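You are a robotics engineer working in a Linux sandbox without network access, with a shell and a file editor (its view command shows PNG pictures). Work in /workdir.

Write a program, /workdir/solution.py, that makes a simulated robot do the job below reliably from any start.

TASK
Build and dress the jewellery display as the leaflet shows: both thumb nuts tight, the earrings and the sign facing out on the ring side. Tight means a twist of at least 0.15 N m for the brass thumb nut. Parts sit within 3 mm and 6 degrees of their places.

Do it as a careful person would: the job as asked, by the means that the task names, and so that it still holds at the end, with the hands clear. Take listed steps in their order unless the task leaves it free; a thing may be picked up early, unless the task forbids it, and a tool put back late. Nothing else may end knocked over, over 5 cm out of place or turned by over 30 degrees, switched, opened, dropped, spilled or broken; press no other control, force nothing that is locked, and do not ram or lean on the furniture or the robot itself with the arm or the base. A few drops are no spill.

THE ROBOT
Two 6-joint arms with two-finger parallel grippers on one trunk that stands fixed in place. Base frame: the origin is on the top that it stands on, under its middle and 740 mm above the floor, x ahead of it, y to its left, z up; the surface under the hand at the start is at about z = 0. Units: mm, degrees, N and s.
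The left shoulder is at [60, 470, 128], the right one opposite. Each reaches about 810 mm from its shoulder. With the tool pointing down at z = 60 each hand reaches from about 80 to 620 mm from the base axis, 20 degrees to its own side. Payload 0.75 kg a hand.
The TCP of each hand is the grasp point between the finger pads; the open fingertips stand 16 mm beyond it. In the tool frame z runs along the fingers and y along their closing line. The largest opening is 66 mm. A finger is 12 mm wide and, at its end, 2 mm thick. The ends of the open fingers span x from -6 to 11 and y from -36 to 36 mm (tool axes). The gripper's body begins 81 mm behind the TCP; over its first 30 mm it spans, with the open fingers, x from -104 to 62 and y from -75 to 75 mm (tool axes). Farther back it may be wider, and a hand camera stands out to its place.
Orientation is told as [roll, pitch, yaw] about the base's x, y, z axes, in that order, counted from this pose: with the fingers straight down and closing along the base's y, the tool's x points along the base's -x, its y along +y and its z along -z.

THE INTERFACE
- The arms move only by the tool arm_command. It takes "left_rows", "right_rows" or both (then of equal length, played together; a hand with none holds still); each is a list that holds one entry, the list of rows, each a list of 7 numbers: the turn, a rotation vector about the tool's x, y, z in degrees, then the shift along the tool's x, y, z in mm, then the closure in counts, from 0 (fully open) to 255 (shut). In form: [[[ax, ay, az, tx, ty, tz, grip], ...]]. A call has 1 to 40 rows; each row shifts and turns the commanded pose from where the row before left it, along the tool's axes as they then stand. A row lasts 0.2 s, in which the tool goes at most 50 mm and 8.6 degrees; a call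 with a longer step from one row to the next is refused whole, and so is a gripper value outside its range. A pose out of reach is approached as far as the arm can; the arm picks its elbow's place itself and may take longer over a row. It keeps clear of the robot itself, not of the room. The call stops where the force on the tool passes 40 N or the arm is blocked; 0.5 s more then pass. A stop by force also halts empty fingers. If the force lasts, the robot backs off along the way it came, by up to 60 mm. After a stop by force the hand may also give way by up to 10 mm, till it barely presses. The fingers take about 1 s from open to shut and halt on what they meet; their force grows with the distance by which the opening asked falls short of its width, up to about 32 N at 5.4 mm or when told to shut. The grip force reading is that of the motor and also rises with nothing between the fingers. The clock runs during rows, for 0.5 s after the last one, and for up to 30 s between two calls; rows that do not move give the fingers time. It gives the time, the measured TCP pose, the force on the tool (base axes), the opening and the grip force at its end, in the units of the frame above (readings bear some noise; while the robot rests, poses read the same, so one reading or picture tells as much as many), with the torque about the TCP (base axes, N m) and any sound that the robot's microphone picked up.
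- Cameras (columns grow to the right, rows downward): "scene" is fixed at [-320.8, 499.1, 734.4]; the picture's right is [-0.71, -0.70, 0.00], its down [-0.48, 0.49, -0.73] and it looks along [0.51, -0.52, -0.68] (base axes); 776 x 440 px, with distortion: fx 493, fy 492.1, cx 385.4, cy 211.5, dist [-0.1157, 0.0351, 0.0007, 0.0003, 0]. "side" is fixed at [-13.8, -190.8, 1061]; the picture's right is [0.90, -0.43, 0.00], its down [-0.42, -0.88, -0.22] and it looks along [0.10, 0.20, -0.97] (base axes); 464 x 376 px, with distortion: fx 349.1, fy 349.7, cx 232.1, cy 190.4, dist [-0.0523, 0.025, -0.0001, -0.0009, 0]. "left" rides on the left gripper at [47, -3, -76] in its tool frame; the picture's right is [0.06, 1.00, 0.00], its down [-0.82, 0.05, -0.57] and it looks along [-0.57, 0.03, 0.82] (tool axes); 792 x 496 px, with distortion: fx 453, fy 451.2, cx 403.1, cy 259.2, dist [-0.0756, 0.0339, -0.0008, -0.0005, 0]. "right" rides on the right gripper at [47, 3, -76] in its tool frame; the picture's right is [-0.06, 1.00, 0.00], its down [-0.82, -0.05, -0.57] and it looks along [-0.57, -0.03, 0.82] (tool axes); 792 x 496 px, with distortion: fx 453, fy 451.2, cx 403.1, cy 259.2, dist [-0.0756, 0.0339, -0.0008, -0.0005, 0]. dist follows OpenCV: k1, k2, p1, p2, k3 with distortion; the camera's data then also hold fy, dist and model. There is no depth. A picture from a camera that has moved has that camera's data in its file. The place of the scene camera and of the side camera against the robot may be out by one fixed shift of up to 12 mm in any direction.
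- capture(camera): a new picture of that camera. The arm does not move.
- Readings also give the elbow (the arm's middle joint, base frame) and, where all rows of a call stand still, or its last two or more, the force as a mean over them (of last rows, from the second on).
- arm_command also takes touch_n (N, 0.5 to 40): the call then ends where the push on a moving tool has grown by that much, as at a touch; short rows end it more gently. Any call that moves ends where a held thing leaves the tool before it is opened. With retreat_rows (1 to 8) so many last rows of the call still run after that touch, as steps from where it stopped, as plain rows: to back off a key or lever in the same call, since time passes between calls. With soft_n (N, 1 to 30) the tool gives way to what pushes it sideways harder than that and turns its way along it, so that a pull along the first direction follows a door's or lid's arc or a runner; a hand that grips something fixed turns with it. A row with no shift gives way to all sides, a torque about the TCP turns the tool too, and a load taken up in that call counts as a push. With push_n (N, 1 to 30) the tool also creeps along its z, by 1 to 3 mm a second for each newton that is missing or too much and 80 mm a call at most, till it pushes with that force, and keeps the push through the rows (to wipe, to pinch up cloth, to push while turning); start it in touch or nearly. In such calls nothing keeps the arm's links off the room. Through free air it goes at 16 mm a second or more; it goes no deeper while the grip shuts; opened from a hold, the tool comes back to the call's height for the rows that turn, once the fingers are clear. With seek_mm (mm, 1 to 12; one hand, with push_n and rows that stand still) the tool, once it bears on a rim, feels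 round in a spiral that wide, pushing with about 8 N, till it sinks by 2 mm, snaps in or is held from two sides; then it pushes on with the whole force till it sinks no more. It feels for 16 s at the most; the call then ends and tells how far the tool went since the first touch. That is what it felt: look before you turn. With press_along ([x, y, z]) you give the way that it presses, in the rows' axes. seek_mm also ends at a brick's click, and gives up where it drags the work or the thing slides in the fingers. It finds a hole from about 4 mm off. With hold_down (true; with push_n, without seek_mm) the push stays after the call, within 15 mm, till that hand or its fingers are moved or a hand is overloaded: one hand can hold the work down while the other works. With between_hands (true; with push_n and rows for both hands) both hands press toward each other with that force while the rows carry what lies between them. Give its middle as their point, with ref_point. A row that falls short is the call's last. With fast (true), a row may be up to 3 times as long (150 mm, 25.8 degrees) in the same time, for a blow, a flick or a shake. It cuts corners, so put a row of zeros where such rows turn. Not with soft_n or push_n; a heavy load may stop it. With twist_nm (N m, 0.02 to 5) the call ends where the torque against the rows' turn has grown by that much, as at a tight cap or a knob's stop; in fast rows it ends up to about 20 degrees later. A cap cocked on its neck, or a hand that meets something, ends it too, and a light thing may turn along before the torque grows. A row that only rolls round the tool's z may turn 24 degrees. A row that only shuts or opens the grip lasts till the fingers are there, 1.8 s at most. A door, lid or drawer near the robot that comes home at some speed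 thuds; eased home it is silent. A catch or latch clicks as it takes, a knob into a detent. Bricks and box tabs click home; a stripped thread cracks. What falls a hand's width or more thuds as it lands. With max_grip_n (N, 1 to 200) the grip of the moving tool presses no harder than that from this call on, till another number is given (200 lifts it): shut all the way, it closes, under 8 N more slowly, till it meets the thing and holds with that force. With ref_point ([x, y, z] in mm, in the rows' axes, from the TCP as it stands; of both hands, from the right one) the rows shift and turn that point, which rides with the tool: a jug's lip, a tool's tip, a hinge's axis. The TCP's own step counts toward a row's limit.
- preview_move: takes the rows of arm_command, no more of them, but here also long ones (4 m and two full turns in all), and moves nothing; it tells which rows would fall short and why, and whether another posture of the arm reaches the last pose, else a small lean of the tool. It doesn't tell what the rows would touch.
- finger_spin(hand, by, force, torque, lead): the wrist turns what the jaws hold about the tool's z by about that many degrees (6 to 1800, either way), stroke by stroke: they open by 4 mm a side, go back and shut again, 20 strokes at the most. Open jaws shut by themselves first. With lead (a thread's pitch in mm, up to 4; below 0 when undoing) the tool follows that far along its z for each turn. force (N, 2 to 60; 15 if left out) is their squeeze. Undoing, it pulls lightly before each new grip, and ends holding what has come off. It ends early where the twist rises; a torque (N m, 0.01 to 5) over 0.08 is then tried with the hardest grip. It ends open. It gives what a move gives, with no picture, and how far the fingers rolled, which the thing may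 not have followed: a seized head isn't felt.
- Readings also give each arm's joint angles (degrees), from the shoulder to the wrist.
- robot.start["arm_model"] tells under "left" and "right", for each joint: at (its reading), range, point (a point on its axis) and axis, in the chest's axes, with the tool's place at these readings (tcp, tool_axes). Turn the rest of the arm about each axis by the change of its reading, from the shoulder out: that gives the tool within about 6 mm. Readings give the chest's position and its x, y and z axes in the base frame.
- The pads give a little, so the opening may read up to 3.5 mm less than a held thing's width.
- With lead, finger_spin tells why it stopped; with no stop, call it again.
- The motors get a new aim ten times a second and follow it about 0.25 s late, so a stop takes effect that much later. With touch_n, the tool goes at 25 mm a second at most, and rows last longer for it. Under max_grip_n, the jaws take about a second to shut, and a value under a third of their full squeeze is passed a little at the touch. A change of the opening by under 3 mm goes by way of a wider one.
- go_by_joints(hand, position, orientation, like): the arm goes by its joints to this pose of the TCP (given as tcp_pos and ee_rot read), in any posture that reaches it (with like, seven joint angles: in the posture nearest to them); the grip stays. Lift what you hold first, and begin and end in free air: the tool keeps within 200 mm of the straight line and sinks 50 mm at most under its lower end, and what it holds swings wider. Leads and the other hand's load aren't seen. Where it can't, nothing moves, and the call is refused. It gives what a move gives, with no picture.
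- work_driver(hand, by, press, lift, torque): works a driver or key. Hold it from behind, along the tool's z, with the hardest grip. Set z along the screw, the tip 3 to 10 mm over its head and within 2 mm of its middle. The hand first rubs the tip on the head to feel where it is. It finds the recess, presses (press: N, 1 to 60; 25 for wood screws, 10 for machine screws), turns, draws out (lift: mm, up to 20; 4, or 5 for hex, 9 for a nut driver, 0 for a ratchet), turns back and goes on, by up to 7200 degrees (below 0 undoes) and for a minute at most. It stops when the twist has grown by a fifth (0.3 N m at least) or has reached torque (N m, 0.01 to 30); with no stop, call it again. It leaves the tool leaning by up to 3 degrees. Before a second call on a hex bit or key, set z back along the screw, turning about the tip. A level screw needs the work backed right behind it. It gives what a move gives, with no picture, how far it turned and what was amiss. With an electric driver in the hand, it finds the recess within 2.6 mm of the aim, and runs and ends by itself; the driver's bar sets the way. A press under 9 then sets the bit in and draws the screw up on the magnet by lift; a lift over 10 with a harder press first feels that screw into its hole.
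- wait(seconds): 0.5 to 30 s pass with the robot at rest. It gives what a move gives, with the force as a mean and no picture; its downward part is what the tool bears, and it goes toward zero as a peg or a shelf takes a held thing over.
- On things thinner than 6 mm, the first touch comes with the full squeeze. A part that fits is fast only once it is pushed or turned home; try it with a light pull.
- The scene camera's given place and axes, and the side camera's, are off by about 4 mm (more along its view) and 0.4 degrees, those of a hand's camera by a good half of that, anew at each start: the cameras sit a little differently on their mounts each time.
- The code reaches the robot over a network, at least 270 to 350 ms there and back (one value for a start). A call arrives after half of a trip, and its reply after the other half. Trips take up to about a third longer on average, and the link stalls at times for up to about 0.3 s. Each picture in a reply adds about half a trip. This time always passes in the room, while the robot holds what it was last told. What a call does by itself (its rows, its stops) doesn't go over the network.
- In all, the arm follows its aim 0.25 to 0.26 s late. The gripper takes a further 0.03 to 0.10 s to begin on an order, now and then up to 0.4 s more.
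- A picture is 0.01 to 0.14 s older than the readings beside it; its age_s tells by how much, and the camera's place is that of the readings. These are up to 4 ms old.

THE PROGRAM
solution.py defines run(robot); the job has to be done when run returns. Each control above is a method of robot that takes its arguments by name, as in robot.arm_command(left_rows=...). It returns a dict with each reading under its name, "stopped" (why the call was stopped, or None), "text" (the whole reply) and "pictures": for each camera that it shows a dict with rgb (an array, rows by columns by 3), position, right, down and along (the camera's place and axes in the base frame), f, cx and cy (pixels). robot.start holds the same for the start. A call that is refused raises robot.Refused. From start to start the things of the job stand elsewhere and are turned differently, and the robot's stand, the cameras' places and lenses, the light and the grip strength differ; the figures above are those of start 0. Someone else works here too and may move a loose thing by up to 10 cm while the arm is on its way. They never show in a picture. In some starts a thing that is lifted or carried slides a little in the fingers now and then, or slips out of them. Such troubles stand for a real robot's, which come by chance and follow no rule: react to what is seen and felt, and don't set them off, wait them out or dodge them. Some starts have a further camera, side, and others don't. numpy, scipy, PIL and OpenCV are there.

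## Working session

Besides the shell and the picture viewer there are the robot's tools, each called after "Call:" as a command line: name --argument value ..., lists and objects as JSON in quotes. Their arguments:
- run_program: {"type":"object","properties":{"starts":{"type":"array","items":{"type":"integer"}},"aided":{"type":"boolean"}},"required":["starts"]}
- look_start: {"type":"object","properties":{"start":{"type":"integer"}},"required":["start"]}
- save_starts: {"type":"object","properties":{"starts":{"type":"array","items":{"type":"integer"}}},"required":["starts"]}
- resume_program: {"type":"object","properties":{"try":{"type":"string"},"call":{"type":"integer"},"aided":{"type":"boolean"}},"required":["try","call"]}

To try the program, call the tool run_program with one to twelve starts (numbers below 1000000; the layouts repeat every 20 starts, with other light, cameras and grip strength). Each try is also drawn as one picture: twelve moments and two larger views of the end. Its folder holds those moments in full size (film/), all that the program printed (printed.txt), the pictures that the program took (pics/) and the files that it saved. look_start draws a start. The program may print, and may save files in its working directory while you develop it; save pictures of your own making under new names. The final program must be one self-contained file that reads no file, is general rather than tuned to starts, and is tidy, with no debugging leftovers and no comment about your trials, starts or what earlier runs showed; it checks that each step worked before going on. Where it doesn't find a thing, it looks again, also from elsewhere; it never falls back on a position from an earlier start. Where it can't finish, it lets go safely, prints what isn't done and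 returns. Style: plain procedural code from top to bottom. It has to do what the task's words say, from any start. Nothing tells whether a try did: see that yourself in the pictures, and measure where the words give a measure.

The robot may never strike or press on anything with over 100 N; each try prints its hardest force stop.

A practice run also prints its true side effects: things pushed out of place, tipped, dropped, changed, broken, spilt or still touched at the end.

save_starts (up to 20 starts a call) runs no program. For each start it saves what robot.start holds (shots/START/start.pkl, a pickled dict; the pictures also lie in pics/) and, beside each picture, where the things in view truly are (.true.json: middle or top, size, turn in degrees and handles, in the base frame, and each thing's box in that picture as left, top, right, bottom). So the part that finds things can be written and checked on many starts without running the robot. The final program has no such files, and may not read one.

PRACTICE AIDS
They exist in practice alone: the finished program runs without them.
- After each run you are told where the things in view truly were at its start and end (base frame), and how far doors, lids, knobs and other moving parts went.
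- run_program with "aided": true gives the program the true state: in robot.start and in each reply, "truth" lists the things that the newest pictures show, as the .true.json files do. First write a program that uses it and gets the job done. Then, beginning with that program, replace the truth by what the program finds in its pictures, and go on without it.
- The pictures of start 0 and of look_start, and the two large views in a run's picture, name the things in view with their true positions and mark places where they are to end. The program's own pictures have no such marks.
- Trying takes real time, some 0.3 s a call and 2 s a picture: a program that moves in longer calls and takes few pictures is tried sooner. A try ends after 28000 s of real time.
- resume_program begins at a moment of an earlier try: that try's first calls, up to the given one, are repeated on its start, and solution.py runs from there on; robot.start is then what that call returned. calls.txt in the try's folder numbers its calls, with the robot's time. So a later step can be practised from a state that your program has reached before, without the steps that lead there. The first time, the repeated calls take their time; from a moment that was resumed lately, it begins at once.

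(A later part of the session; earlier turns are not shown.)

Call:
run_program --starts '[3000,3001,3002,3003,3005,3006,3008,3010,2012,3004,3007,2019]' --aided true

```text
start 3000: the program ran to its end; ended at 1086 s after 467 calls; force stops 8, the hardest at 59 N; side effects: none; picture: runs/044_start3000/film.png
truly, at the start (base frame, mm): display base middle [301.0, 7.0, 13.0], turned -87.0 degrees; square post middle [340.0, 192.0, 60.0], turned -112.0 degrees; square post middle [401.0, -83.0, 60.0], turned -86.0 degrees; slotted shelf middle [195.0, 10.0, 8.0], turned -90.0 degrees; ring cone middle [67.0, 201.0, 27.0], turned 112.0 degrees; jade ring middle [331.0, 302.0, 5.0], turned 113.0 degrees; ring cone middle [452.0, 305.0, 27.0], turned -19.0 degrees; amber ring middle [110.0, 149.0, 5.0], turned -56.0 degrees; ring cone middle [277.0, 214.0, 27.0], turned -17.0 degrees; amethyst ring middle [126.0, 332.0, 5.0], turned 100.0 degrees; turquoise earring card middle [172.0, -377.0, 41.0], turned -89.0 degrees; carnelian earring card middle [241.0, -291.0, 41.0], turned -89.0 degrees; lapis earring card middle [171.0, -292.0, 41.0], turned -89.0 degrees; small sign middle [241.0, -376.0, 31.0], turned -89.0 degrees; brass thumb nut middle [95.0, -6.0, 8.0], turned 79.0 degrees; brass thumb nut middle [17.0, -293.0, 8.0], turned -147.0 degrees
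truly, at the end (base frame, mm): display base middle [238.0, -113.0, 13.0], turned -100.0 degrees; square post middle [234.0, -16.0, 41.0], turned -124.0 degrees; square post middle [203.0, -243.0, 40.0], turned 80.0 degrees; slotted shelf middle [174.0, -120.0, 44.0], turned -98.0 degrees; ring cone middle [67.0, 201.0, 27.0], turned 112.0 degrees; jade ring middle [331.0, 302.0, 5.0], turned 113.0 degrees; ring cone middle [452.0, 305.0, 27.0], turned -19.0 degrees; amber ring middle [110.0, 149.0, 5.0], turned -56.0 degrees; ring cone middle [277.0, 214.0, 27.0], turned -17.0 degrees; amethyst ring middle [126.0, 332.0, 5.0], turned 100.0 degrees; turquoise earring card middle [172.0, -377.0, 41.0], turned -89.0 degrees; carnelian earring card middle [241.0, -291.0, 41.0], turned -89.0 degrees; lapis earring card middle [171.0, -292.0, 41.0], turned -89.0 degrees; small sign middle [241.0, -376.0, 31.0], turned -89.0 degrees; brass thumb nut middle [170.0, -7.0, 45.0], turned -91.0 degrees; brass thumb nut middle [17.0, -293.0, 8.0], turned -147.0 degrees
Trying again: dragged
Trying again: the nut doesn't go into its place
Trying again: stopped in row 5 (left hand): the force on the tool passed its limit at 46 N (the readings are from after the stop); the commanded pose is now the measured one
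Trying again: stopped in row 5 (left hand): the force on the tool passed its limit at 44 N (the readings are from after the stop); the commanded pose is now the measured one
Trying again: stopped in row 5 (left hand): the force on the tool passed its limit at 44 N (the readings are from after the stop); the commanded pose is now the measured one
Trying again: the nut has slipped out of the fingers
Giving up: the nut isn't where it was expected
Not done: nuts, tightening the nuts, earring cards, straightening the cards

start 3001: the program ran to its end; ended at 1827 s after 864 calls; force stops 0; side effects: show nut is still touched; picture: runs/044_start3001/film.png
truly, at the start (base frame, mm): display base middle [407.0, 16.0, 13.0], turned -89.0 degrees; square post middle [433.0, 180.0, 60.0], turned -89.0 degrees; square post middle [419.0, -199.0, 60.0], turned -58.0 degrees; slotted shelf middle [127.0, -95.0, 8.0], turned 73.0 degrees; ring cone middle [246.0, 87.0, 27.0], turned 142.0 degrees; jade ring middle [516.0, 60.0, 5.0], turned 12.0 degrees; ring cone middle [189.0, 143.0, 27.0], turned -51.0 degrees; amber ring middle [230.0, 341.0, 5.0], turned -128.0 degrees; ring cone middle [324.0, 260.0, 27.0], turned 157.0 degrees; amethyst ring middle [461.0, 396.0, 5.0], turned -109.0 degrees; turquoise earring card middle [388.0, -405.0, 41.0], turned -64.0 degrees; carnelian earring card middle [413.0, -298.0, 41.0], turned -64.0 degrees; lapis earring card middle [350.0, -329.0, 41.0], turned -64.0 degrees; small sign middle [450.0, -374.0, 31.0], turned -64.0 degrees; brass thumb nut middle [286.0, 151.0, 8.0], turned 141.0 degrees; brass thumb nut middle [524.0, -246.0, 8.0], turned -99.0 degrees
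truly, at the end (base frame, mm): display base middle [409.0, 16.0, 13.0], turned -90.0 degrees; square post middle [444.0, 128.0, 70.0], turned -90.0 degrees; square post middle [445.0, -96.0, 70.0], turned -90.0 degrees; slotted shelf middle [444.0, 16.0, 113.0], turned 90.0 degrees; ring cone middle [246.0, 87.0, 27.0], turned 142.0 degrees; jade ring middle [516.0, 60.0, 5.0], turned 12.0 degrees; ring cone middle [189.0, 143.0, 27.0], turned -51.0 degrees; amber ring middle [230.0, 341.0, 5.0], turned -128.0 degrees; ring cone middle [324.0, 260.0, 27.0], turned 157.0 degrees; amethyst ring middle [461.0, 396.0, 5.0], turned -109.0 degrees; turquoise earring card middle [388.0, -405.0, 41.0], turned -64.0 degrees; carnelian earring card middle [413.0, -298.0, 41.0], turned -64.0 degrees; lapis earring card middle [350.0, -329.0, 41.0], turned -64.0 degrees; small sign middle [450.0, -374.0, 31.0], turned -64.0 degrees; brass thumb nut middle [446.0, 129.0, 142.0], turned 64.0 degrees; brass thumb nut middle [524.0, -246.0, 8.0], turned -99.0 degrees
Trying again: the nut doesn't go into its place
Trying again: the nut doesn't sit right
Trying again: the nut has slipped out of the fingers
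Trying again: the nut has slipped out of the fingers
Trying again: the nut doesn't go into its place
Giving up: the nut doesn't go into its place
While clearing the hands: no clear way for the left arm
While clearing the hands: no clear way for the left arm
While clearing the hands: no clear way for the left arm
Not done: nuts, tightening the nuts, earring cards, straightening the cards, clearing the hands

start 3002: the program ran to its end; ended at 1457 s after 620 calls; force stops 4, the hardest at 63 N; side effects: none; picture: runs/044_start3002/film.png
truly, at the start (base frame, mm): display base middle [288.0, 8.0, 13.0], turned -97.0 degrees; square post middle [304.0, 198.0, 60.0], turned -66.0 degrees; square post middle [381.0, -205.0, 60.0], turned -63.0 degrees; slotted shelf middle [118.0, -117.0, 8.0], turned -94.0 degrees; ring cone middle [120.0, 112.0, 27.0], turned 107.0 degrees; jade ring middle [246.0, 336.0, 5.0], turned -72.0 degrees; ring cone middle [88.0, 284.0, 27.0], turned -144.0 degrees; amber ring middle [181.0, 286.0, 5.0], turned -160.0 degrees; ring cone middle [407.0, 302.0, 27.0], turned -35.0 degrees; amethyst ring middle [405.0, -54.0, 5.0], turned -132.0 degrees; turquoise earring card middle [228.0, -273.0, 41.0], turned -107.0 degrees; carnelian earring card middle [320.0, -213.0, 41.0], turned -107.0 degrees; lapis earring card middle [253.0, -192.0, 41.0], turned -107.0 degrees; small sign middle [294.0, -294.0, 31.0], turned -107.0 degrees; brass thumb nut middle [253.0, 216.0, 8.0], turned -70.0 degrees; brass thumb nut middle [204.0, -387.0, 8.0], turned -93.0 degrees
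truly, at the end (base frame, mm): display base middle [289.0, 7.0, 13.0], turned -97.0 degrees; square post middle [330.0, 182.0, 22.0], turned -97.0 degrees; square post middle [310.0, -108.0, 70.0], turned 83.0 degrees; slotted shelf middle [213.0, 243.0, 18.0], turned -178.0 degrees; ring cone middle [120.0, 112.0, 27.0], turned 107.0 degrees; jade ring middle [246.0, 336.0, 5.0], turned -72.0 degrees; ring cone middle [88.0, 284.0, 27.0], turned -144.0 degrees; amber ring middle [181.0, 286.0, 5.0], turned -160.0 degrees; ring cone middle [407.0, 302.0, 27.0], turned -35.0 degrees; amethyst ring middle [405.0, -54.0, 5.0], turned -132.0 degrees; turquoise earring card middle [228.0, -273.0, 41.0], turned -107.0 degrees; carnelian earring card middle [320.0, -213.0, 41.0], turned -107.0 degrees; lapis earring card middle [253.0, -192.0, 41.0], turned -107.0 degrees; small sign middle [294.0, -294.0, 31.0], turned -107.0 degrees; brass thumb nut middle [340.0, 110.0, 34.0], turned -98.0 degrees; brass thumb nut middle [204.0, -387.0, 8.0], turned -93.0 degrees
Trying again: the nut doesn't go into its place
Trying again: stopped in row 5 (left hand): the force on the tool passed its limit at 51 N (the readings are from after the stop); the commanded pose is now the measured one
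Trying again: stopped in row 4 (left hand): the force on the tool passed its limit at 63 N (the readings are from after the stop); the commanded pose is now the measured one
Trying again: stopped in row 5 (left hand): the force on the tool passed its limit at 48 N (the readings are from after the stop); the commanded pose is now the measured one
Trying again: the nut isn't in its place
Giving up: not found: nut
Not done: nuts, tightening the nuts, earring cards, straightening the cards

start 3003: the program ran to its end; ended at 523 s after 222 calls; force stops 0; side effects: none; picture: runs/044_start3003/film.png
truly, at the start (base frame, mm): display base middle [344.0, -38.0, 13.0], turned -103.0 degrees; square post middle [439.0, 205.0, 60.0], turned -96.0 degrees; square post middle [417.0, -220.0, 60.0], turned -125.0 degrees; slotted shelf middle [155.0, -96.0, 8.0], turned -82.0 degrees; ring cone middle [407.0, 140.0, 27.0], turned 95.0 degrees; jade ring middle [300.0, 189.0, 5.0], turned -92.0 degrees; ring cone middle [487.0, 22.0, 27.0], turned -35.0 degrees; amber ring middle [273.0, 398.0, 5.0], turned 19.0 degrees; ring cone middle [290.0, 325.0, 27.0], turned -7.0 degrees; amethyst ring middle [493.0, 139.0, 5.0], turned 27.0 degrees; turquoise earring card middle [304.0, -372.0, 41.0], turned -90.0 degrees; carnelian earring card middle [374.0, -287.0, 41.0], turned -90.0 degrees; lapis earring card middle [304.0, -287.0, 41.0], turned -90.0 degrees; small sign middle [373.0, -372.0, 31.0], turned -90.0 degrees; brass thumb nut middle [321.0, 271.0, 8.0], turned 131.0 degrees; brass thumb nut middle [468.0, -294.0, 8.0], turned -27.0 degrees
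truly, at the end (base frame, mm): display base middle [344.0, -38.0, 13.0], turned -103.0 degrees; square post middle [404.0, 62.0, 70.0], turned -102.0 degrees; square post middle [354.0, -155.0, 70.0], turned -102.0 degrees; slotted shelf middle [379.0, -47.0, 113.0], turned -103.0 degrees; ring cone middle [407.0, 140.0, 27.0], turned 95.0 degrees; jade ring middle [300.0, 189.0, 5.0], turned -92.0 degrees; ring cone middle [487.0, 22.0, 27.0], turned -35.0 degrees; amber ring middle [273.0, 398.0, 5.0], turned 19.0 degrees; ring cone middle [290.0, 325.0, 27.0], turned -7.0 degrees; amethyst ring middle [493.0, 139.0, 5.0], turned 27.0 degrees; turquoise earring card middle [304.0, -372.0, 41.0], turned -90.0 degrees; carnelian earring card middle [374.0, -287.0, 41.0], turned -90.0 degrees; lapis earring card middle [304.0, -287.0, 41.0], turned -90.0 degrees; small sign middle [373.0, -372.0, 31.0], turned -90.0 degrees; brass thumb nut middle [403.0, 62.0, 135.0], turned -104.0 degrees; brass thumb nut middle [354.0, -155.0, 135.0], turned -89.0 degrees
The display is built and dressed.

start 3005: the program ran to its end; ended at 715 s after 313 calls; force stops 0; side effects: none; picture: runs/044_start3005/film.png
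truly, at the start (base frame, mm): display base middle [380.0, 30.0, 13.0], turned -97.0 degrees; square post middle [446.0, 247.0, 60.0], turned -120.0 degrees; square post middle [418.0, -159.0, 60.0], turned -94.0 degrees; slotted shelf middle [240.0, 20.0, 8.0], turned -86.0 degrees; ring cone middle [175.0, 229.0, 27.0], turned -163.0 degrees; jade ring middle [375.0, 229.0, 5.0], turned -46.0 degrees; ring cone middle [442.0, 325.0, 27.0], turned -27.0 degrees; amber ring middle [288.0, 323.0, 5.0], turned 14.0 degrees; ring cone middle [253.0, 192.0, 27.0], turned -8.0 degrees; amethyst ring middle [265.0, 243.0, 5.0], turned 121.0 degrees; turquoise earring card middle [299.0, -377.0, 41.0], turned -85.0 degrees; carnelian earring card middle [362.0, -287.0, 41.0], turned -85.0 degrees; lapis earring card middle [292.0, -293.0, 41.0], turned -85.0 degrees; small sign middle [368.0, -371.0, 31.0], turned -85.0 degrees; brass thumb nut middle [150.0, 25.0, 8.0], turned -126.0 degrees; brass thumb nut middle [550.0, -249.0, 8.0], turned -108.0 degrees
truly, at the end (base frame, mm): display base middle [381.0, 30.0, 13.0], turned -97.0 degrees; square post middle [429.0, 138.0, 70.0], turned -96.0 degrees; square post middle [403.0, -85.0, 70.0], turned -8.0 degrees; slotted shelf middle [417.0, 26.0, 113.0], turned 83.0 degrees; ring cone middle [175.0, 229.0, 27.0], turned -163.0 degrees; jade ring middle [375.0, 229.0, 5.0], turned -46.0 degrees; ring cone middle [442.0, 325.0, 27.0], turned -27.0 degrees; amber ring middle [288.0, 323.0, 5.0], turned 14.0 degrees; ring cone middle [253.0, 192.0, 27.0], turned -8.0 degrees; amethyst ring middle [265.0, 243.0, 5.0], turned 121.0 degrees; turquoise earring card middle [299.0, -377.0, 41.0], turned -85.0 degrees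; carnelian earring card middle [362.0, -287.0, 41.0], turned -85.0 degrees; lapis earring card middle [292.0, -293.0, 41.0], turned -85.0 degrees; small sign middle [368.0, -371.0, 31.0], turned -85.0 degrees; brass thumb nut middle [429.0, 138.0, 135.0], turned -84.0 degrees; brass thumb nut middle [403.0, -86.0, 135.0], turned -94.0 degrees
Trying again: dragged
The display is built and dressed.

start 3006: the program ran to its end; ended at 750 s after 326 calls; force stops 0; side effects: none; picture: runs/044_start3006/film.png
truly, at the start (base frame, mm): display base middle [415.0, 10.0, 13.0], turned -90.0 degrees; square post middle [423.0, 235.0, 60.0], turned -99.0 degrees; square post middle [458.0, -241.0, 60.0], turned -64.0 degrees; slotted shelf middle [268.0, -32.0, 8.0], turned 92.0 degrees; ring cone middle [129.0, 220.0, 27.0], turned 116.0 degrees; jade ring middle [291.0, 145.0, 5.0], turned 113.0 degrees; ring cone middle [494.0, 315.0, 27.0], turned -100.0 degrees; amber ring middle [475.0, 240.0, 5.0], turned 6.0 degrees; ring cone middle [341.0, 187.0, 27.0], turned 179.0 degrees; amethyst ring middle [308.0, 232.0, 5.0], turned 120.0 degrees; turquoise earring card middle [261.0, -302.0, 41.0], turned -92.0 degrees; carnelian earring card middle [335.0, -221.0, 41.0], turned -92.0 degrees; lapis earring card middle [265.0, -218.0, 41.0], turned -92.0 degrees; small sign middle [330.0, -305.0, 31.0], turned -92.0 degrees; brass thumb nut middle [317.0, 303.0, 8.0], turned -96.0 degrees; brass thumb nut middle [404.0, -307.0, 8.0], turned 101.0 degrees
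truly, at the end (base frame, mm): display base middle [415.0, 10.0, 13.0], turned -90.0 degrees; square post middle [451.0, 122.0, 70.0], turned -90.0 degrees; square post middle [451.0, -102.0, 70.0], turned -90.0 degrees; slotted shelf middle [452.0, 10.0, 113.0], turned 90.0 degrees; ring cone middle [129.0, 220.0, 27.0], turned 116.0 degrees; jade ring middle [291.0, 145.0, 5.0], turned 113.0 degrees; ring cone middle [494.0, 315.0, 27.0], turned -100.0 degrees; amber ring middle [475.0, 240.0, 5.0], turned 6.0 degrees; ring cone middle [341.0, 187.0, 27.0], turned 179.0 degrees; amethyst ring middle [308.0, 232.0, 5.0], turned 120.0 degrees; turquoise earring card middle [261.0, -302.0, 41.0], turned -92.0 degrees; carnelian earring card middle [335.0, -221.0, 41.0], turned -92.0 degrees; lapis earring card middle [265.0, -218.0, 41.0], turned -92.0 degrees; small sign middle [330.0, -305.0, 31.0], turned -92.0 degrees; brass thumb nut middle [451.0, 122.0, 135.0], turned 18.0 degrees; brass thumb nut middle [451.0, -102.0, 135.0], turned -1.0 degrees
Trying again: dragged
The display is built and dressed.

start 3008: the program ran to its end; ended at 846 s after 387 calls; force stops 0; side effects: none; picture: runs/044_start3008/film.png
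truly, at the start (base frame, mm): display base middle [354.0, -11.0, 13.0], turned -86.0 degrees; square post middle [448.0, 220.0, 60.0], turned -100.0 degrees; square post middle [436.0, -194.0, 60.0], turned -59.0 degrees; slotted shelf middle [239.0, -24.0, 8.0], turned 90.0 degrees; ring cone middle [151.0, 192.0, 27.0], turned 39.0 degrees; jade ring middle [178.0, -10.0, 5.0], turned 9.0 degrees; ring cone middle [313.0, 238.0, 27.0], turned -35.0 degrees; amber ring middle [513.0, 310.0, 5.0], turned -65.0 degrees; ring cone middle [427.0, 168.0, 27.0], turned 28.0 degrees; amethyst ring middle [221.0, 279.0, 5.0], turned 168.0 degrees; turquoise earring card middle [271.0, -329.0, 41.0], turned -61.0 degrees; carnelian earring card middle [291.0, -221.0, 41.0], turned -61.0 degrees; lapis earring card middle [230.0, -255.0, 41.0], turned -61.0 degrees; small sign middle [332.0, -295.0, 31.0], turned -61.0 degrees; brass thumb nut middle [134.0, 57.0, 8.0], turned 88.0 degrees; brass thumb nut middle [459.0, 51.0, 8.0], turned -139.0 degrees
truly, at the end (base frame, mm): display base middle [354.0, -11.0, 13.0], turned -86.0 degrees; square post middle [382.0, 103.0, 70.0], turned -86.0 degrees; square post middle [397.0, -121.0, 70.0], turned -86.0 degrees; slotted shelf middle [390.0, -9.0, 113.0], turned 94.0 degrees; ring cone middle [151.0, 192.0, 27.0], turned 39.0 degrees; jade ring middle [178.0, -10.0, 5.0], turned 9.0 degrees; ring cone middle [313.0, 238.0, 27.0], turned -35.0 degrees; amber ring middle [513.0, 310.0, 5.0], turned -65.0 degrees; ring cone middle [427.0, 168.0, 27.0], turned 28.0 degrees; amethyst ring middle [221.0, 279.0, 5.0], turned 168.0 degrees; turquoise earring card middle [271.0, -329.0, 41.0], turned -61.0 degrees; carnelian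 earring card middle [291.0, -221.0, 41.0], turned -61.0 degrees; lapis earring card middle [230.0, -255.0, 41.0], turned -61.0 degrees; small sign middle [332.0, -295.0, 31.0], turned -61.0 degrees; brass thumb nut middle [382.0, 103.0, 135.0], turned 19.0 degrees; brass thumb nut middle [397.0, -121.0, 135.0], turned -28.0 degrees
Trying again: dragged
The display is built and dressed.

start 3010: the program ran to its end; ended at 675 s after 303 calls; force stops 0; side effects: none; picture: runs/044_start3010/film.png
truly, at the start (base frame, mm): display base middle [439.0, -47.0, 13.0], turned -93.0 degrees; square post middle [447.0, 184.0, 60.0], turned -77.0 degrees; square post middle [363.0, -223.0, 60.0], turned -54.0 degrees; slotted shelf middle [160.0, -140.0, 8.0], turned -109.0 degrees; ring cone middle [210.0, 195.0, 27.0], turned -133.0 degrees; jade ring middle [261.0, 163.0, 5.0], turned -54.0 degrees; ring cone middle [341.0, 256.0, 27.0], turned 3.0 degrees; amber ring middle [395.0, 203.0, 5.0], turned 31.0 degrees; ring cone middle [334.0, 106.0, 27.0], turned -107.0 degrees; amethyst ring middle [218.0, 84.0, 5.0], turned -179.0 degrees; turquoise earring card middle [319.0, -455.0, 41.0], turned -76.0 degrees; carnelian earring card middle [366.0, -355.0, 41.0], turned -76.0 degrees; lapis earring card middle [298.0, -373.0, 41.0], turned -76.0 degrees; small sign middle [387.0, -438.0, 31.0], turned -76.0 degrees; brass thumb nut middle [438.0, 331.0, 8.0], turned 153.0 degrees; brass thumb nut middle [300.0, -248.0, 8.0], turned -87.0 degrees
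truly, at the end (base frame, mm): display base middle [429.0, -23.0, 13.0], turned -90.0 degrees; square post middle [465.0, 88.0, 70.0], turned -90.0 degrees; square post middle [466.0, -135.0, 70.0], turned 180.0 degrees; slotted shelf middle [465.0, -23.0, 113.0], turned 90.0 degrees; ring cone middle [210.0, 195.0, 27.0], turned -133.0 degrees; jade ring middle [261.0, 163.0, 5.0], turned -54.0 degrees; ring cone middle [341.0, 256.0, 27.0], turned 3.0 degrees; amber ring middle [395.0, 203.0, 5.0], turned 31.0 degrees; ring cone middle [334.0, 106.0, 27.0], turned -107.0 degrees; amethyst ring middle [218.0, 84.0, 5.0], turned -179.0 degrees; turquoise earring card middle [319.0, -455.0, 41.0], turned -76.0 degrees; carnelian earring card middle [366.0, -355.0, 41.0], turned -76.0 degrees; lapis earring card middle [298.0, -373.0, 41.0], turned -76.0 degrees; small sign middle [387.0, -438.0, 31.0], turned -76.0 degrees; brass thumb nut middle [465.0, 88.0, 135.0], turned -15.0 degrees; brass thumb nut middle [466.0, -135.0, 135.0], turned 141.0 degrees
The display is built and dressed.

start 2012: the program ran to its end; ended at 1228 s after 503 calls; force stops 0; side effects: none; picture: runs/044_start2012/film.png
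truly, at the start (base frame, mm): display base middle [389.0, -27.0, 13.0], turned -90.0 degrees; square post middle [483.0, 130.0, 60.0], turned -69.0 degrees; square post middle [452.0, -232.0, 60.0], turned -77.0 degrees; slotted shelf middle [170.0, 23.0, 8.0], turned 114.0 degrees; ring cone middle [488.0, 25.0, 27.0], turned 11.0 degrees; jade ring middle [242.0, 217.0, 5.0], turned -43.0 degrees; ring cone middle [445.0, 243.0, 27.0], turned -155.0 degrees; amber ring middle [379.0, 244.0, 5.0], turned 14.0 degrees; ring cone middle [326.0, 200.0, 27.0], turned 85.0 degrees; amethyst ring middle [188.0, 291.0, 5.0], turned 140.0 degrees; turquoise earring card middle [404.0, -423.0, 41.0], turned -100.0 degrees; carnelian earring card middle [487.0, -351.0, 41.0], turned -100.0 degrees; lapis earring card middle [418.0, -339.0, 41.0], turned -100.0 degrees; small sign middle [472.0, -435.0, 31.0], turned -100.0 degrees; brass thumb nut middle [437.0, 192.0, 8.0], turned -140.0 degrees; brass thumb nut middle [232.0, -196.0, 8.0], turned -61.0 degrees
truly, at the end (base frame, mm): display base middle [389.0, -27.0, 13.0], turned -90.0 degrees; square post middle [425.0, 85.0, 70.0], turned -90.0 degrees; square post middle [425.0, -139.0, 70.0], turned -91.0 degrees; slotted shelf middle [424.0, -26.0, 113.0], turned 90.0 degrees; ring cone middle [488.0, 25.0, 27.0], turned 11.0 degrees; jade ring middle [242.0, 217.0, 5.0], turned -43.0 degrees; ring cone middle [445.0, 243.0, 27.0], turned -155.0 degrees; amber ring middle [379.0, 244.0, 5.0], turned 14.0 degrees; ring cone middle [322.0, 223.0, 27.0], turned 81.0 degrees; amethyst ring middle [188.0, 291.0, 5.0], turned 140.0 degrees; turquoise earring card middle [404.0, -423.0, 41.0], turned -100.0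 degrees; carnelian earring card middle [487.0, -351.0, 41.0], turned -100.0 degrees; lapis earring card middle [418.0, -339.0, 41.0], turned -100.0 degrees; small sign middle [472.0, -435.0, 31.0], turned -100.0 degrees; brass thumb nut middle [416.0, 66.0, 134.0], turned -23.0 degrees; brass thumb nut middle [232.0, -196.0, 8.0], turned -61.0 degrees
Trying again: the nut isn't in its place
Trying again: the nut doesn't sit right
Trying again: the nut isn't where it was expected
Trying again: the nut isn't where it was expected
Trying again: the nut isn't where it was expected
Giving up: the nut isn't where it was expected
Not done: nuts, tightening the nuts, earring cards, straightening the cards

start 3004: the program ran to its end; ended at 2325 s after 991 calls; force stops 0; side effects: none; picture: runs/044_start3004/film.png
truly, at the start (base frame, mm): display base middle [387.0, -59.0, 13.0], turned -90.0 degrees; square post middle [499.0, 187.0, 60.0], turned -94.0 degrees; square post middle [390.0, -288.0, 60.0], turned -104.0 degrees; slotted shelf middle [220.0, -98.0, 8.0], turned 90.0 degrees; ring cone middle [486.0, 64.0, 27.0], turned -112.0 degrees; jade ring middle [213.0, 86.0, 5.0], turned 18.0 degrees; ring cone middle [368.0, 374.0, 27.0], turned -165.0 degrees; amber ring middle [132.0, 268.0, 5.0], turned 20.0 degrees; ring cone middle [147.0, -6.0, 27.0], turned 30.0 degrees; amethyst ring middle [433.0, 191.0, 5.0], turned -79.0 degrees; turquoise earring card middle [241.0, -374.0, 41.0], turned -105.0 degrees; carnelian earring card middle [331.0, -309.0, 41.0], turned -105.0 degrees; lapis earring card middle [263.0, -291.0, 41.0], turned -105.0 degrees; small sign middle [308.0, -391.0, 31.0], turned -105.0 degrees; brass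 thumb nut middle [429.0, 137.0, 8.0], turned 9.0 degrees; brass thumb nut middle [286.0, -144.0, 8.0], turned 128.0 degrees
truly, at the end (base frame, mm): display base middle [386.0, -59.0, 13.0], turned -90.0 degrees; square post middle [422.0, 53.0, 70.0], turned -180.0 degrees; square post middle [423.0, -171.0, 70.0], turned 180.0 degrees; slotted shelf middle [422.0, -58.0, 113.0], turned 90.0 degrees; ring cone middle [522.0, 185.0, 9.0], turned 1.0 degrees; jade ring middle [213.0, 86.0, 5.0], turned 18.0 degrees; ring cone middle [368.0, 374.0, 27.0], turned -165.0 degrees; amber ring middle [132.0, 268.0, 5.0], turned 20.0 degrees; ring cone middle [147.0, -6.0, 27.0], turned 30.0 degrees; amethyst ring middle [433.0, 191.0, 5.0], turned -79.0 degrees; turquoise earring card middle [241.0, -374.0, 41.0], turned -105.0 degrees; carnelian earring card middle [331.0, -309.0, 41.0], turned -105.0 degrees; lapis earring card middle [263.0, -291.0, 41.0], turned -105.0 degrees; small sign middle [308.0, -391.0, 31.0], turned -105.0 degrees; brass thumb nut middle [462.0, -97.0, 13.0], turned 3.0 degrees; brass thumb nut middle [422.0, 53.0, 135.0], turned -130.0 degrees
Trying again: dragged
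Trying again: the nut doesn't sit right
Trying again: the nut has slipped out of the fingers
Trying again: not found: nut
Trying again: not found: nut
Trying again: the nut isn't where it was expected
Trying again: no hand could bring the nut to its place
Trying again: no hand could bring the nut to its place
Trying again: not found: nut
Trying again: no hand could bring the nut to its place
Giving up: no hand could bring the nut to its place
Not done: nuts, tightening the nuts, earring cards, straightening the cards

start 3007: the program ran to its end; ended at 1305 s after 578 calls; force stops 0; side effects: none; picture: runs/044_start3007/film.png
truly, at the start (base frame, mm): display base middle [392.0, 23.0, 13.0], turned -95.0 degrees; square post middle [392.0, 261.0, 60.0], turned -84.0 degrees; square post middle [449.0, -217.0, 60.0], turned -70.0 degrees; slotted shelf middle [186.0, 69.0, 8.0], turned -104.0 degrees; ring cone middle [279.0, 452.0, 27.0], turned -156.0 degrees; jade ring middle [333.0, 232.0, 5.0], turned 0.0 degrees; ring cone middle [288.0, 190.0, 27.0], turned -92.0 degrees; amber ring middle [61.0, 185.0, 5.0], turned 53.0 degrees; ring cone middle [227.0, 273.0, 27.0], turned -96.0 degrees; amethyst ring middle [136.0, 259.0, 5.0], turned 42.0 degrees; turquoise earring card middle [257.0, -333.0, 41.0], turned -88.0 degrees; carnelian earring card middle [323.0, -246.0, 41.0], turned -88.0 degrees; lapis earring card middle [253.0, -249.0, 41.0], turned -88.0 degrees; small sign middle [326.0, -331.0, 31.0], turned -88.0 degrees; brass thumb nut middle [400.0, 198.0, 8.0], turned -121.0 degrees; brass thumb nut middle [387.0, -268.0, 8.0], turned 74.0 degrees
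truly, at the end (base frame, mm): display base middle [392.0, 23.0, 13.0], turned -95.0 degrees; square post middle [437.0, 131.0, 70.0], turned -5.0 degrees; square post middle [418.0, -92.0, 70.0], turned -5.0 degrees; slotted shelf middle [427.0, 19.0, 113.0], turned 85.0 degrees; ring cone middle [279.0, 452.0, 27.0], turned -156.0 degrees; jade ring middle [333.0, 232.0, 5.0], turned 0.0 degrees; ring cone middle [288.0, 190.0, 27.0], turned -92.0 degrees; amber ring middle [61.0, 185.0, 5.0], turned 53.0 degrees; ring cone middle [227.0, 273.0, 27.0], turned -96.0 degrees; amethyst ring middle [136.0, 259.0, 5.0], turned 42.0 degrees; turquoise earring card middle [257.0, -333.0, 41.0], turned -88.0 degrees; carnelian earring card middle [323.0, -246.0, 41.0], turned -88.0 degrees; lapis earring card middle [253.0, -249.0, 41.0], turned -88.0 degrees; small sign middle [326.0, -331.0, 31.0], turned -88.0 degrees; brass thumb nut middle [441.0, 124.0, 134.0], turned -167.0 degrees; brass thumb nut middle [474.0, -30.0, 8.0], turned -106.0 degrees
Trying again: the nut has slipped out of the fingers
Trying again: the nut has slipped out of the fingers
Trying again: no hand could bring the nut to its place
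Trying again: no hand could bring the nut to its place
Trying again: no hand could bring the nut to its place
Giving up: no hand could bring the nut to its place
Not done: nuts, tightening the nuts, earring cards, straightening the cards

start 2019: the program ran to its end; ended at 1524 s after 690 calls; force stops 0; side effects: none; picture: runs/044_start2019/film.png
truly, at the start (base frame, mm): display base middle [352.0, 22.0, 13.0], turned 88.0 degrees; square post middle [436.0, 229.0, 60.0], turned -81.0 degrees; square post middle [380.0, -229.0, 60.0], turned -72.0 degrees; slotted shelf middle [180.0, -35.0, 8.0], turned 92.0 degrees; ring cone middle [280.0, 427.0, 27.0], turned 66.0 degrees; jade ring middle [505.0, 356.0, 5.0], turned -178.0 degrees; ring cone middle [97.0, 243.0, 27.0], turned 101.0 degrees; amber ring middle [330.0, 390.0, 5.0], turned 45.0 degrees; ring cone middle [218.0, 170.0, 27.0], turned -29.0 degrees; amethyst ring middle [337.0, 282.0, 5.0], turned -73.0 degrees; turquoise earring card middle [198.0, -315.0, 41.0], turned -112.0 degrees; carnelian earring card middle [295.0, -263.0, 41.0], turned -112.0 degrees; lapis earring card middle [230.0, -236.0, 41.0], turned -112.0 degrees; small sign middle [262.0, -341.0, 31.0], turned -112.0 degrees; brass thumb nut middle [279.0, 229.0, 8.0], turned 90.0 degrees; brass thumb nut middle [453.0, -58.0, 8.0], turned -162.0 degrees
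truly, at the end (base frame, mm): display base middle [352.0, 22.0, 13.0], turned 88.0 degrees; square post middle [321.0, 134.0, 70.0], turned 178.0 degrees; square post middle [313.0, -89.0, 70.0], turned -92.0 degrees; slotted shelf middle [316.0, 23.0, 113.0], turned 88.0 degrees; ring cone middle [280.0, 427.0, 27.0], turned 66.0 degrees; jade ring middle [505.0, 356.0, 5.0], turned -178.0 degrees; ring cone middle [97.0, 243.0, 27.0], turned 101.0 degrees; amber ring middle [330.0, 390.0, 5.0], turned 45.0 degrees; ring cone middle [218.0, 170.0, 27.0], turned -29.0 degrees; amethyst ring middle [337.0, 282.0, 5.0], turned -73.0 degrees; turquoise earring card middle [198.0, -315.0, 41.0], turned -112.0 degrees; carnelian earring card middle [295.0, -263.0, 41.0], turned -112.0 degrees; lapis earring card middle [230.0, -236.0, 41.0], turned -112.0 degrees; small sign middle [262.0, -341.0, 31.0], turned -112.0 degrees; brass thumb nut middle [473.0, 239.0, 13.0], turned -80.0 degrees; brass thumb nut middle [313.0, -89.0, 135.0], turned -87.0 degrees
Trying again: the nut doesn't sit right
Trying again: the nut doesn't sit right
Trying again: the nut has slipped out of the fingers
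Trying again: the nut isn't where it was expected
Trying again: the nut doesn't go into its place
Trying again: the nut isn't where it was expected
Giving up: the nut isn't where it was expected
Not done: nuts, tightening the nuts, earring cards, straightening the cards
```

```bash
cd /workdir && ps aux | grep -E "t54|python" | grep -v grep | head; grep -c . /tmp/mc/a.txt; grep '!!!' /tmp/mc/a.txt | head -20; tail -3 /tmp/mc/a.txt; wc -l src/*; ls runs | tail -14
```

```text
50
135 base [425.  26. 101.] rack [ 320. -400.  -78.]: !!! no hand could bring the sign to its place
147 base [ 316.   22. -107.] rack [ 253. -316.  -98.]: 
148 base [381. -20. -81.] rack [ 462. -374.  -99.]: 
149 base [406. -59. -98.] rack [ 316. -416. -100.]: slant 7
   89 src/a_geom.py
  119 src/b_model.py
  243 src/c_vision.py
  360 src/d_motion.py
  224 src/e_look.py
  200 src/f_find.py
  114 src/g_grips.py
  403 src/h_handle.py
  194 src/i_job.py
   72 src/y_dev.py
 2018 total
042_start3010
043_start3010
044_start2012
044_start2019
044_start3000
044_start3001
044_start3002
044_start3003
044_start3004
044_start3005
044_start3006
044_start3007
044_start3008
044_start3010
```

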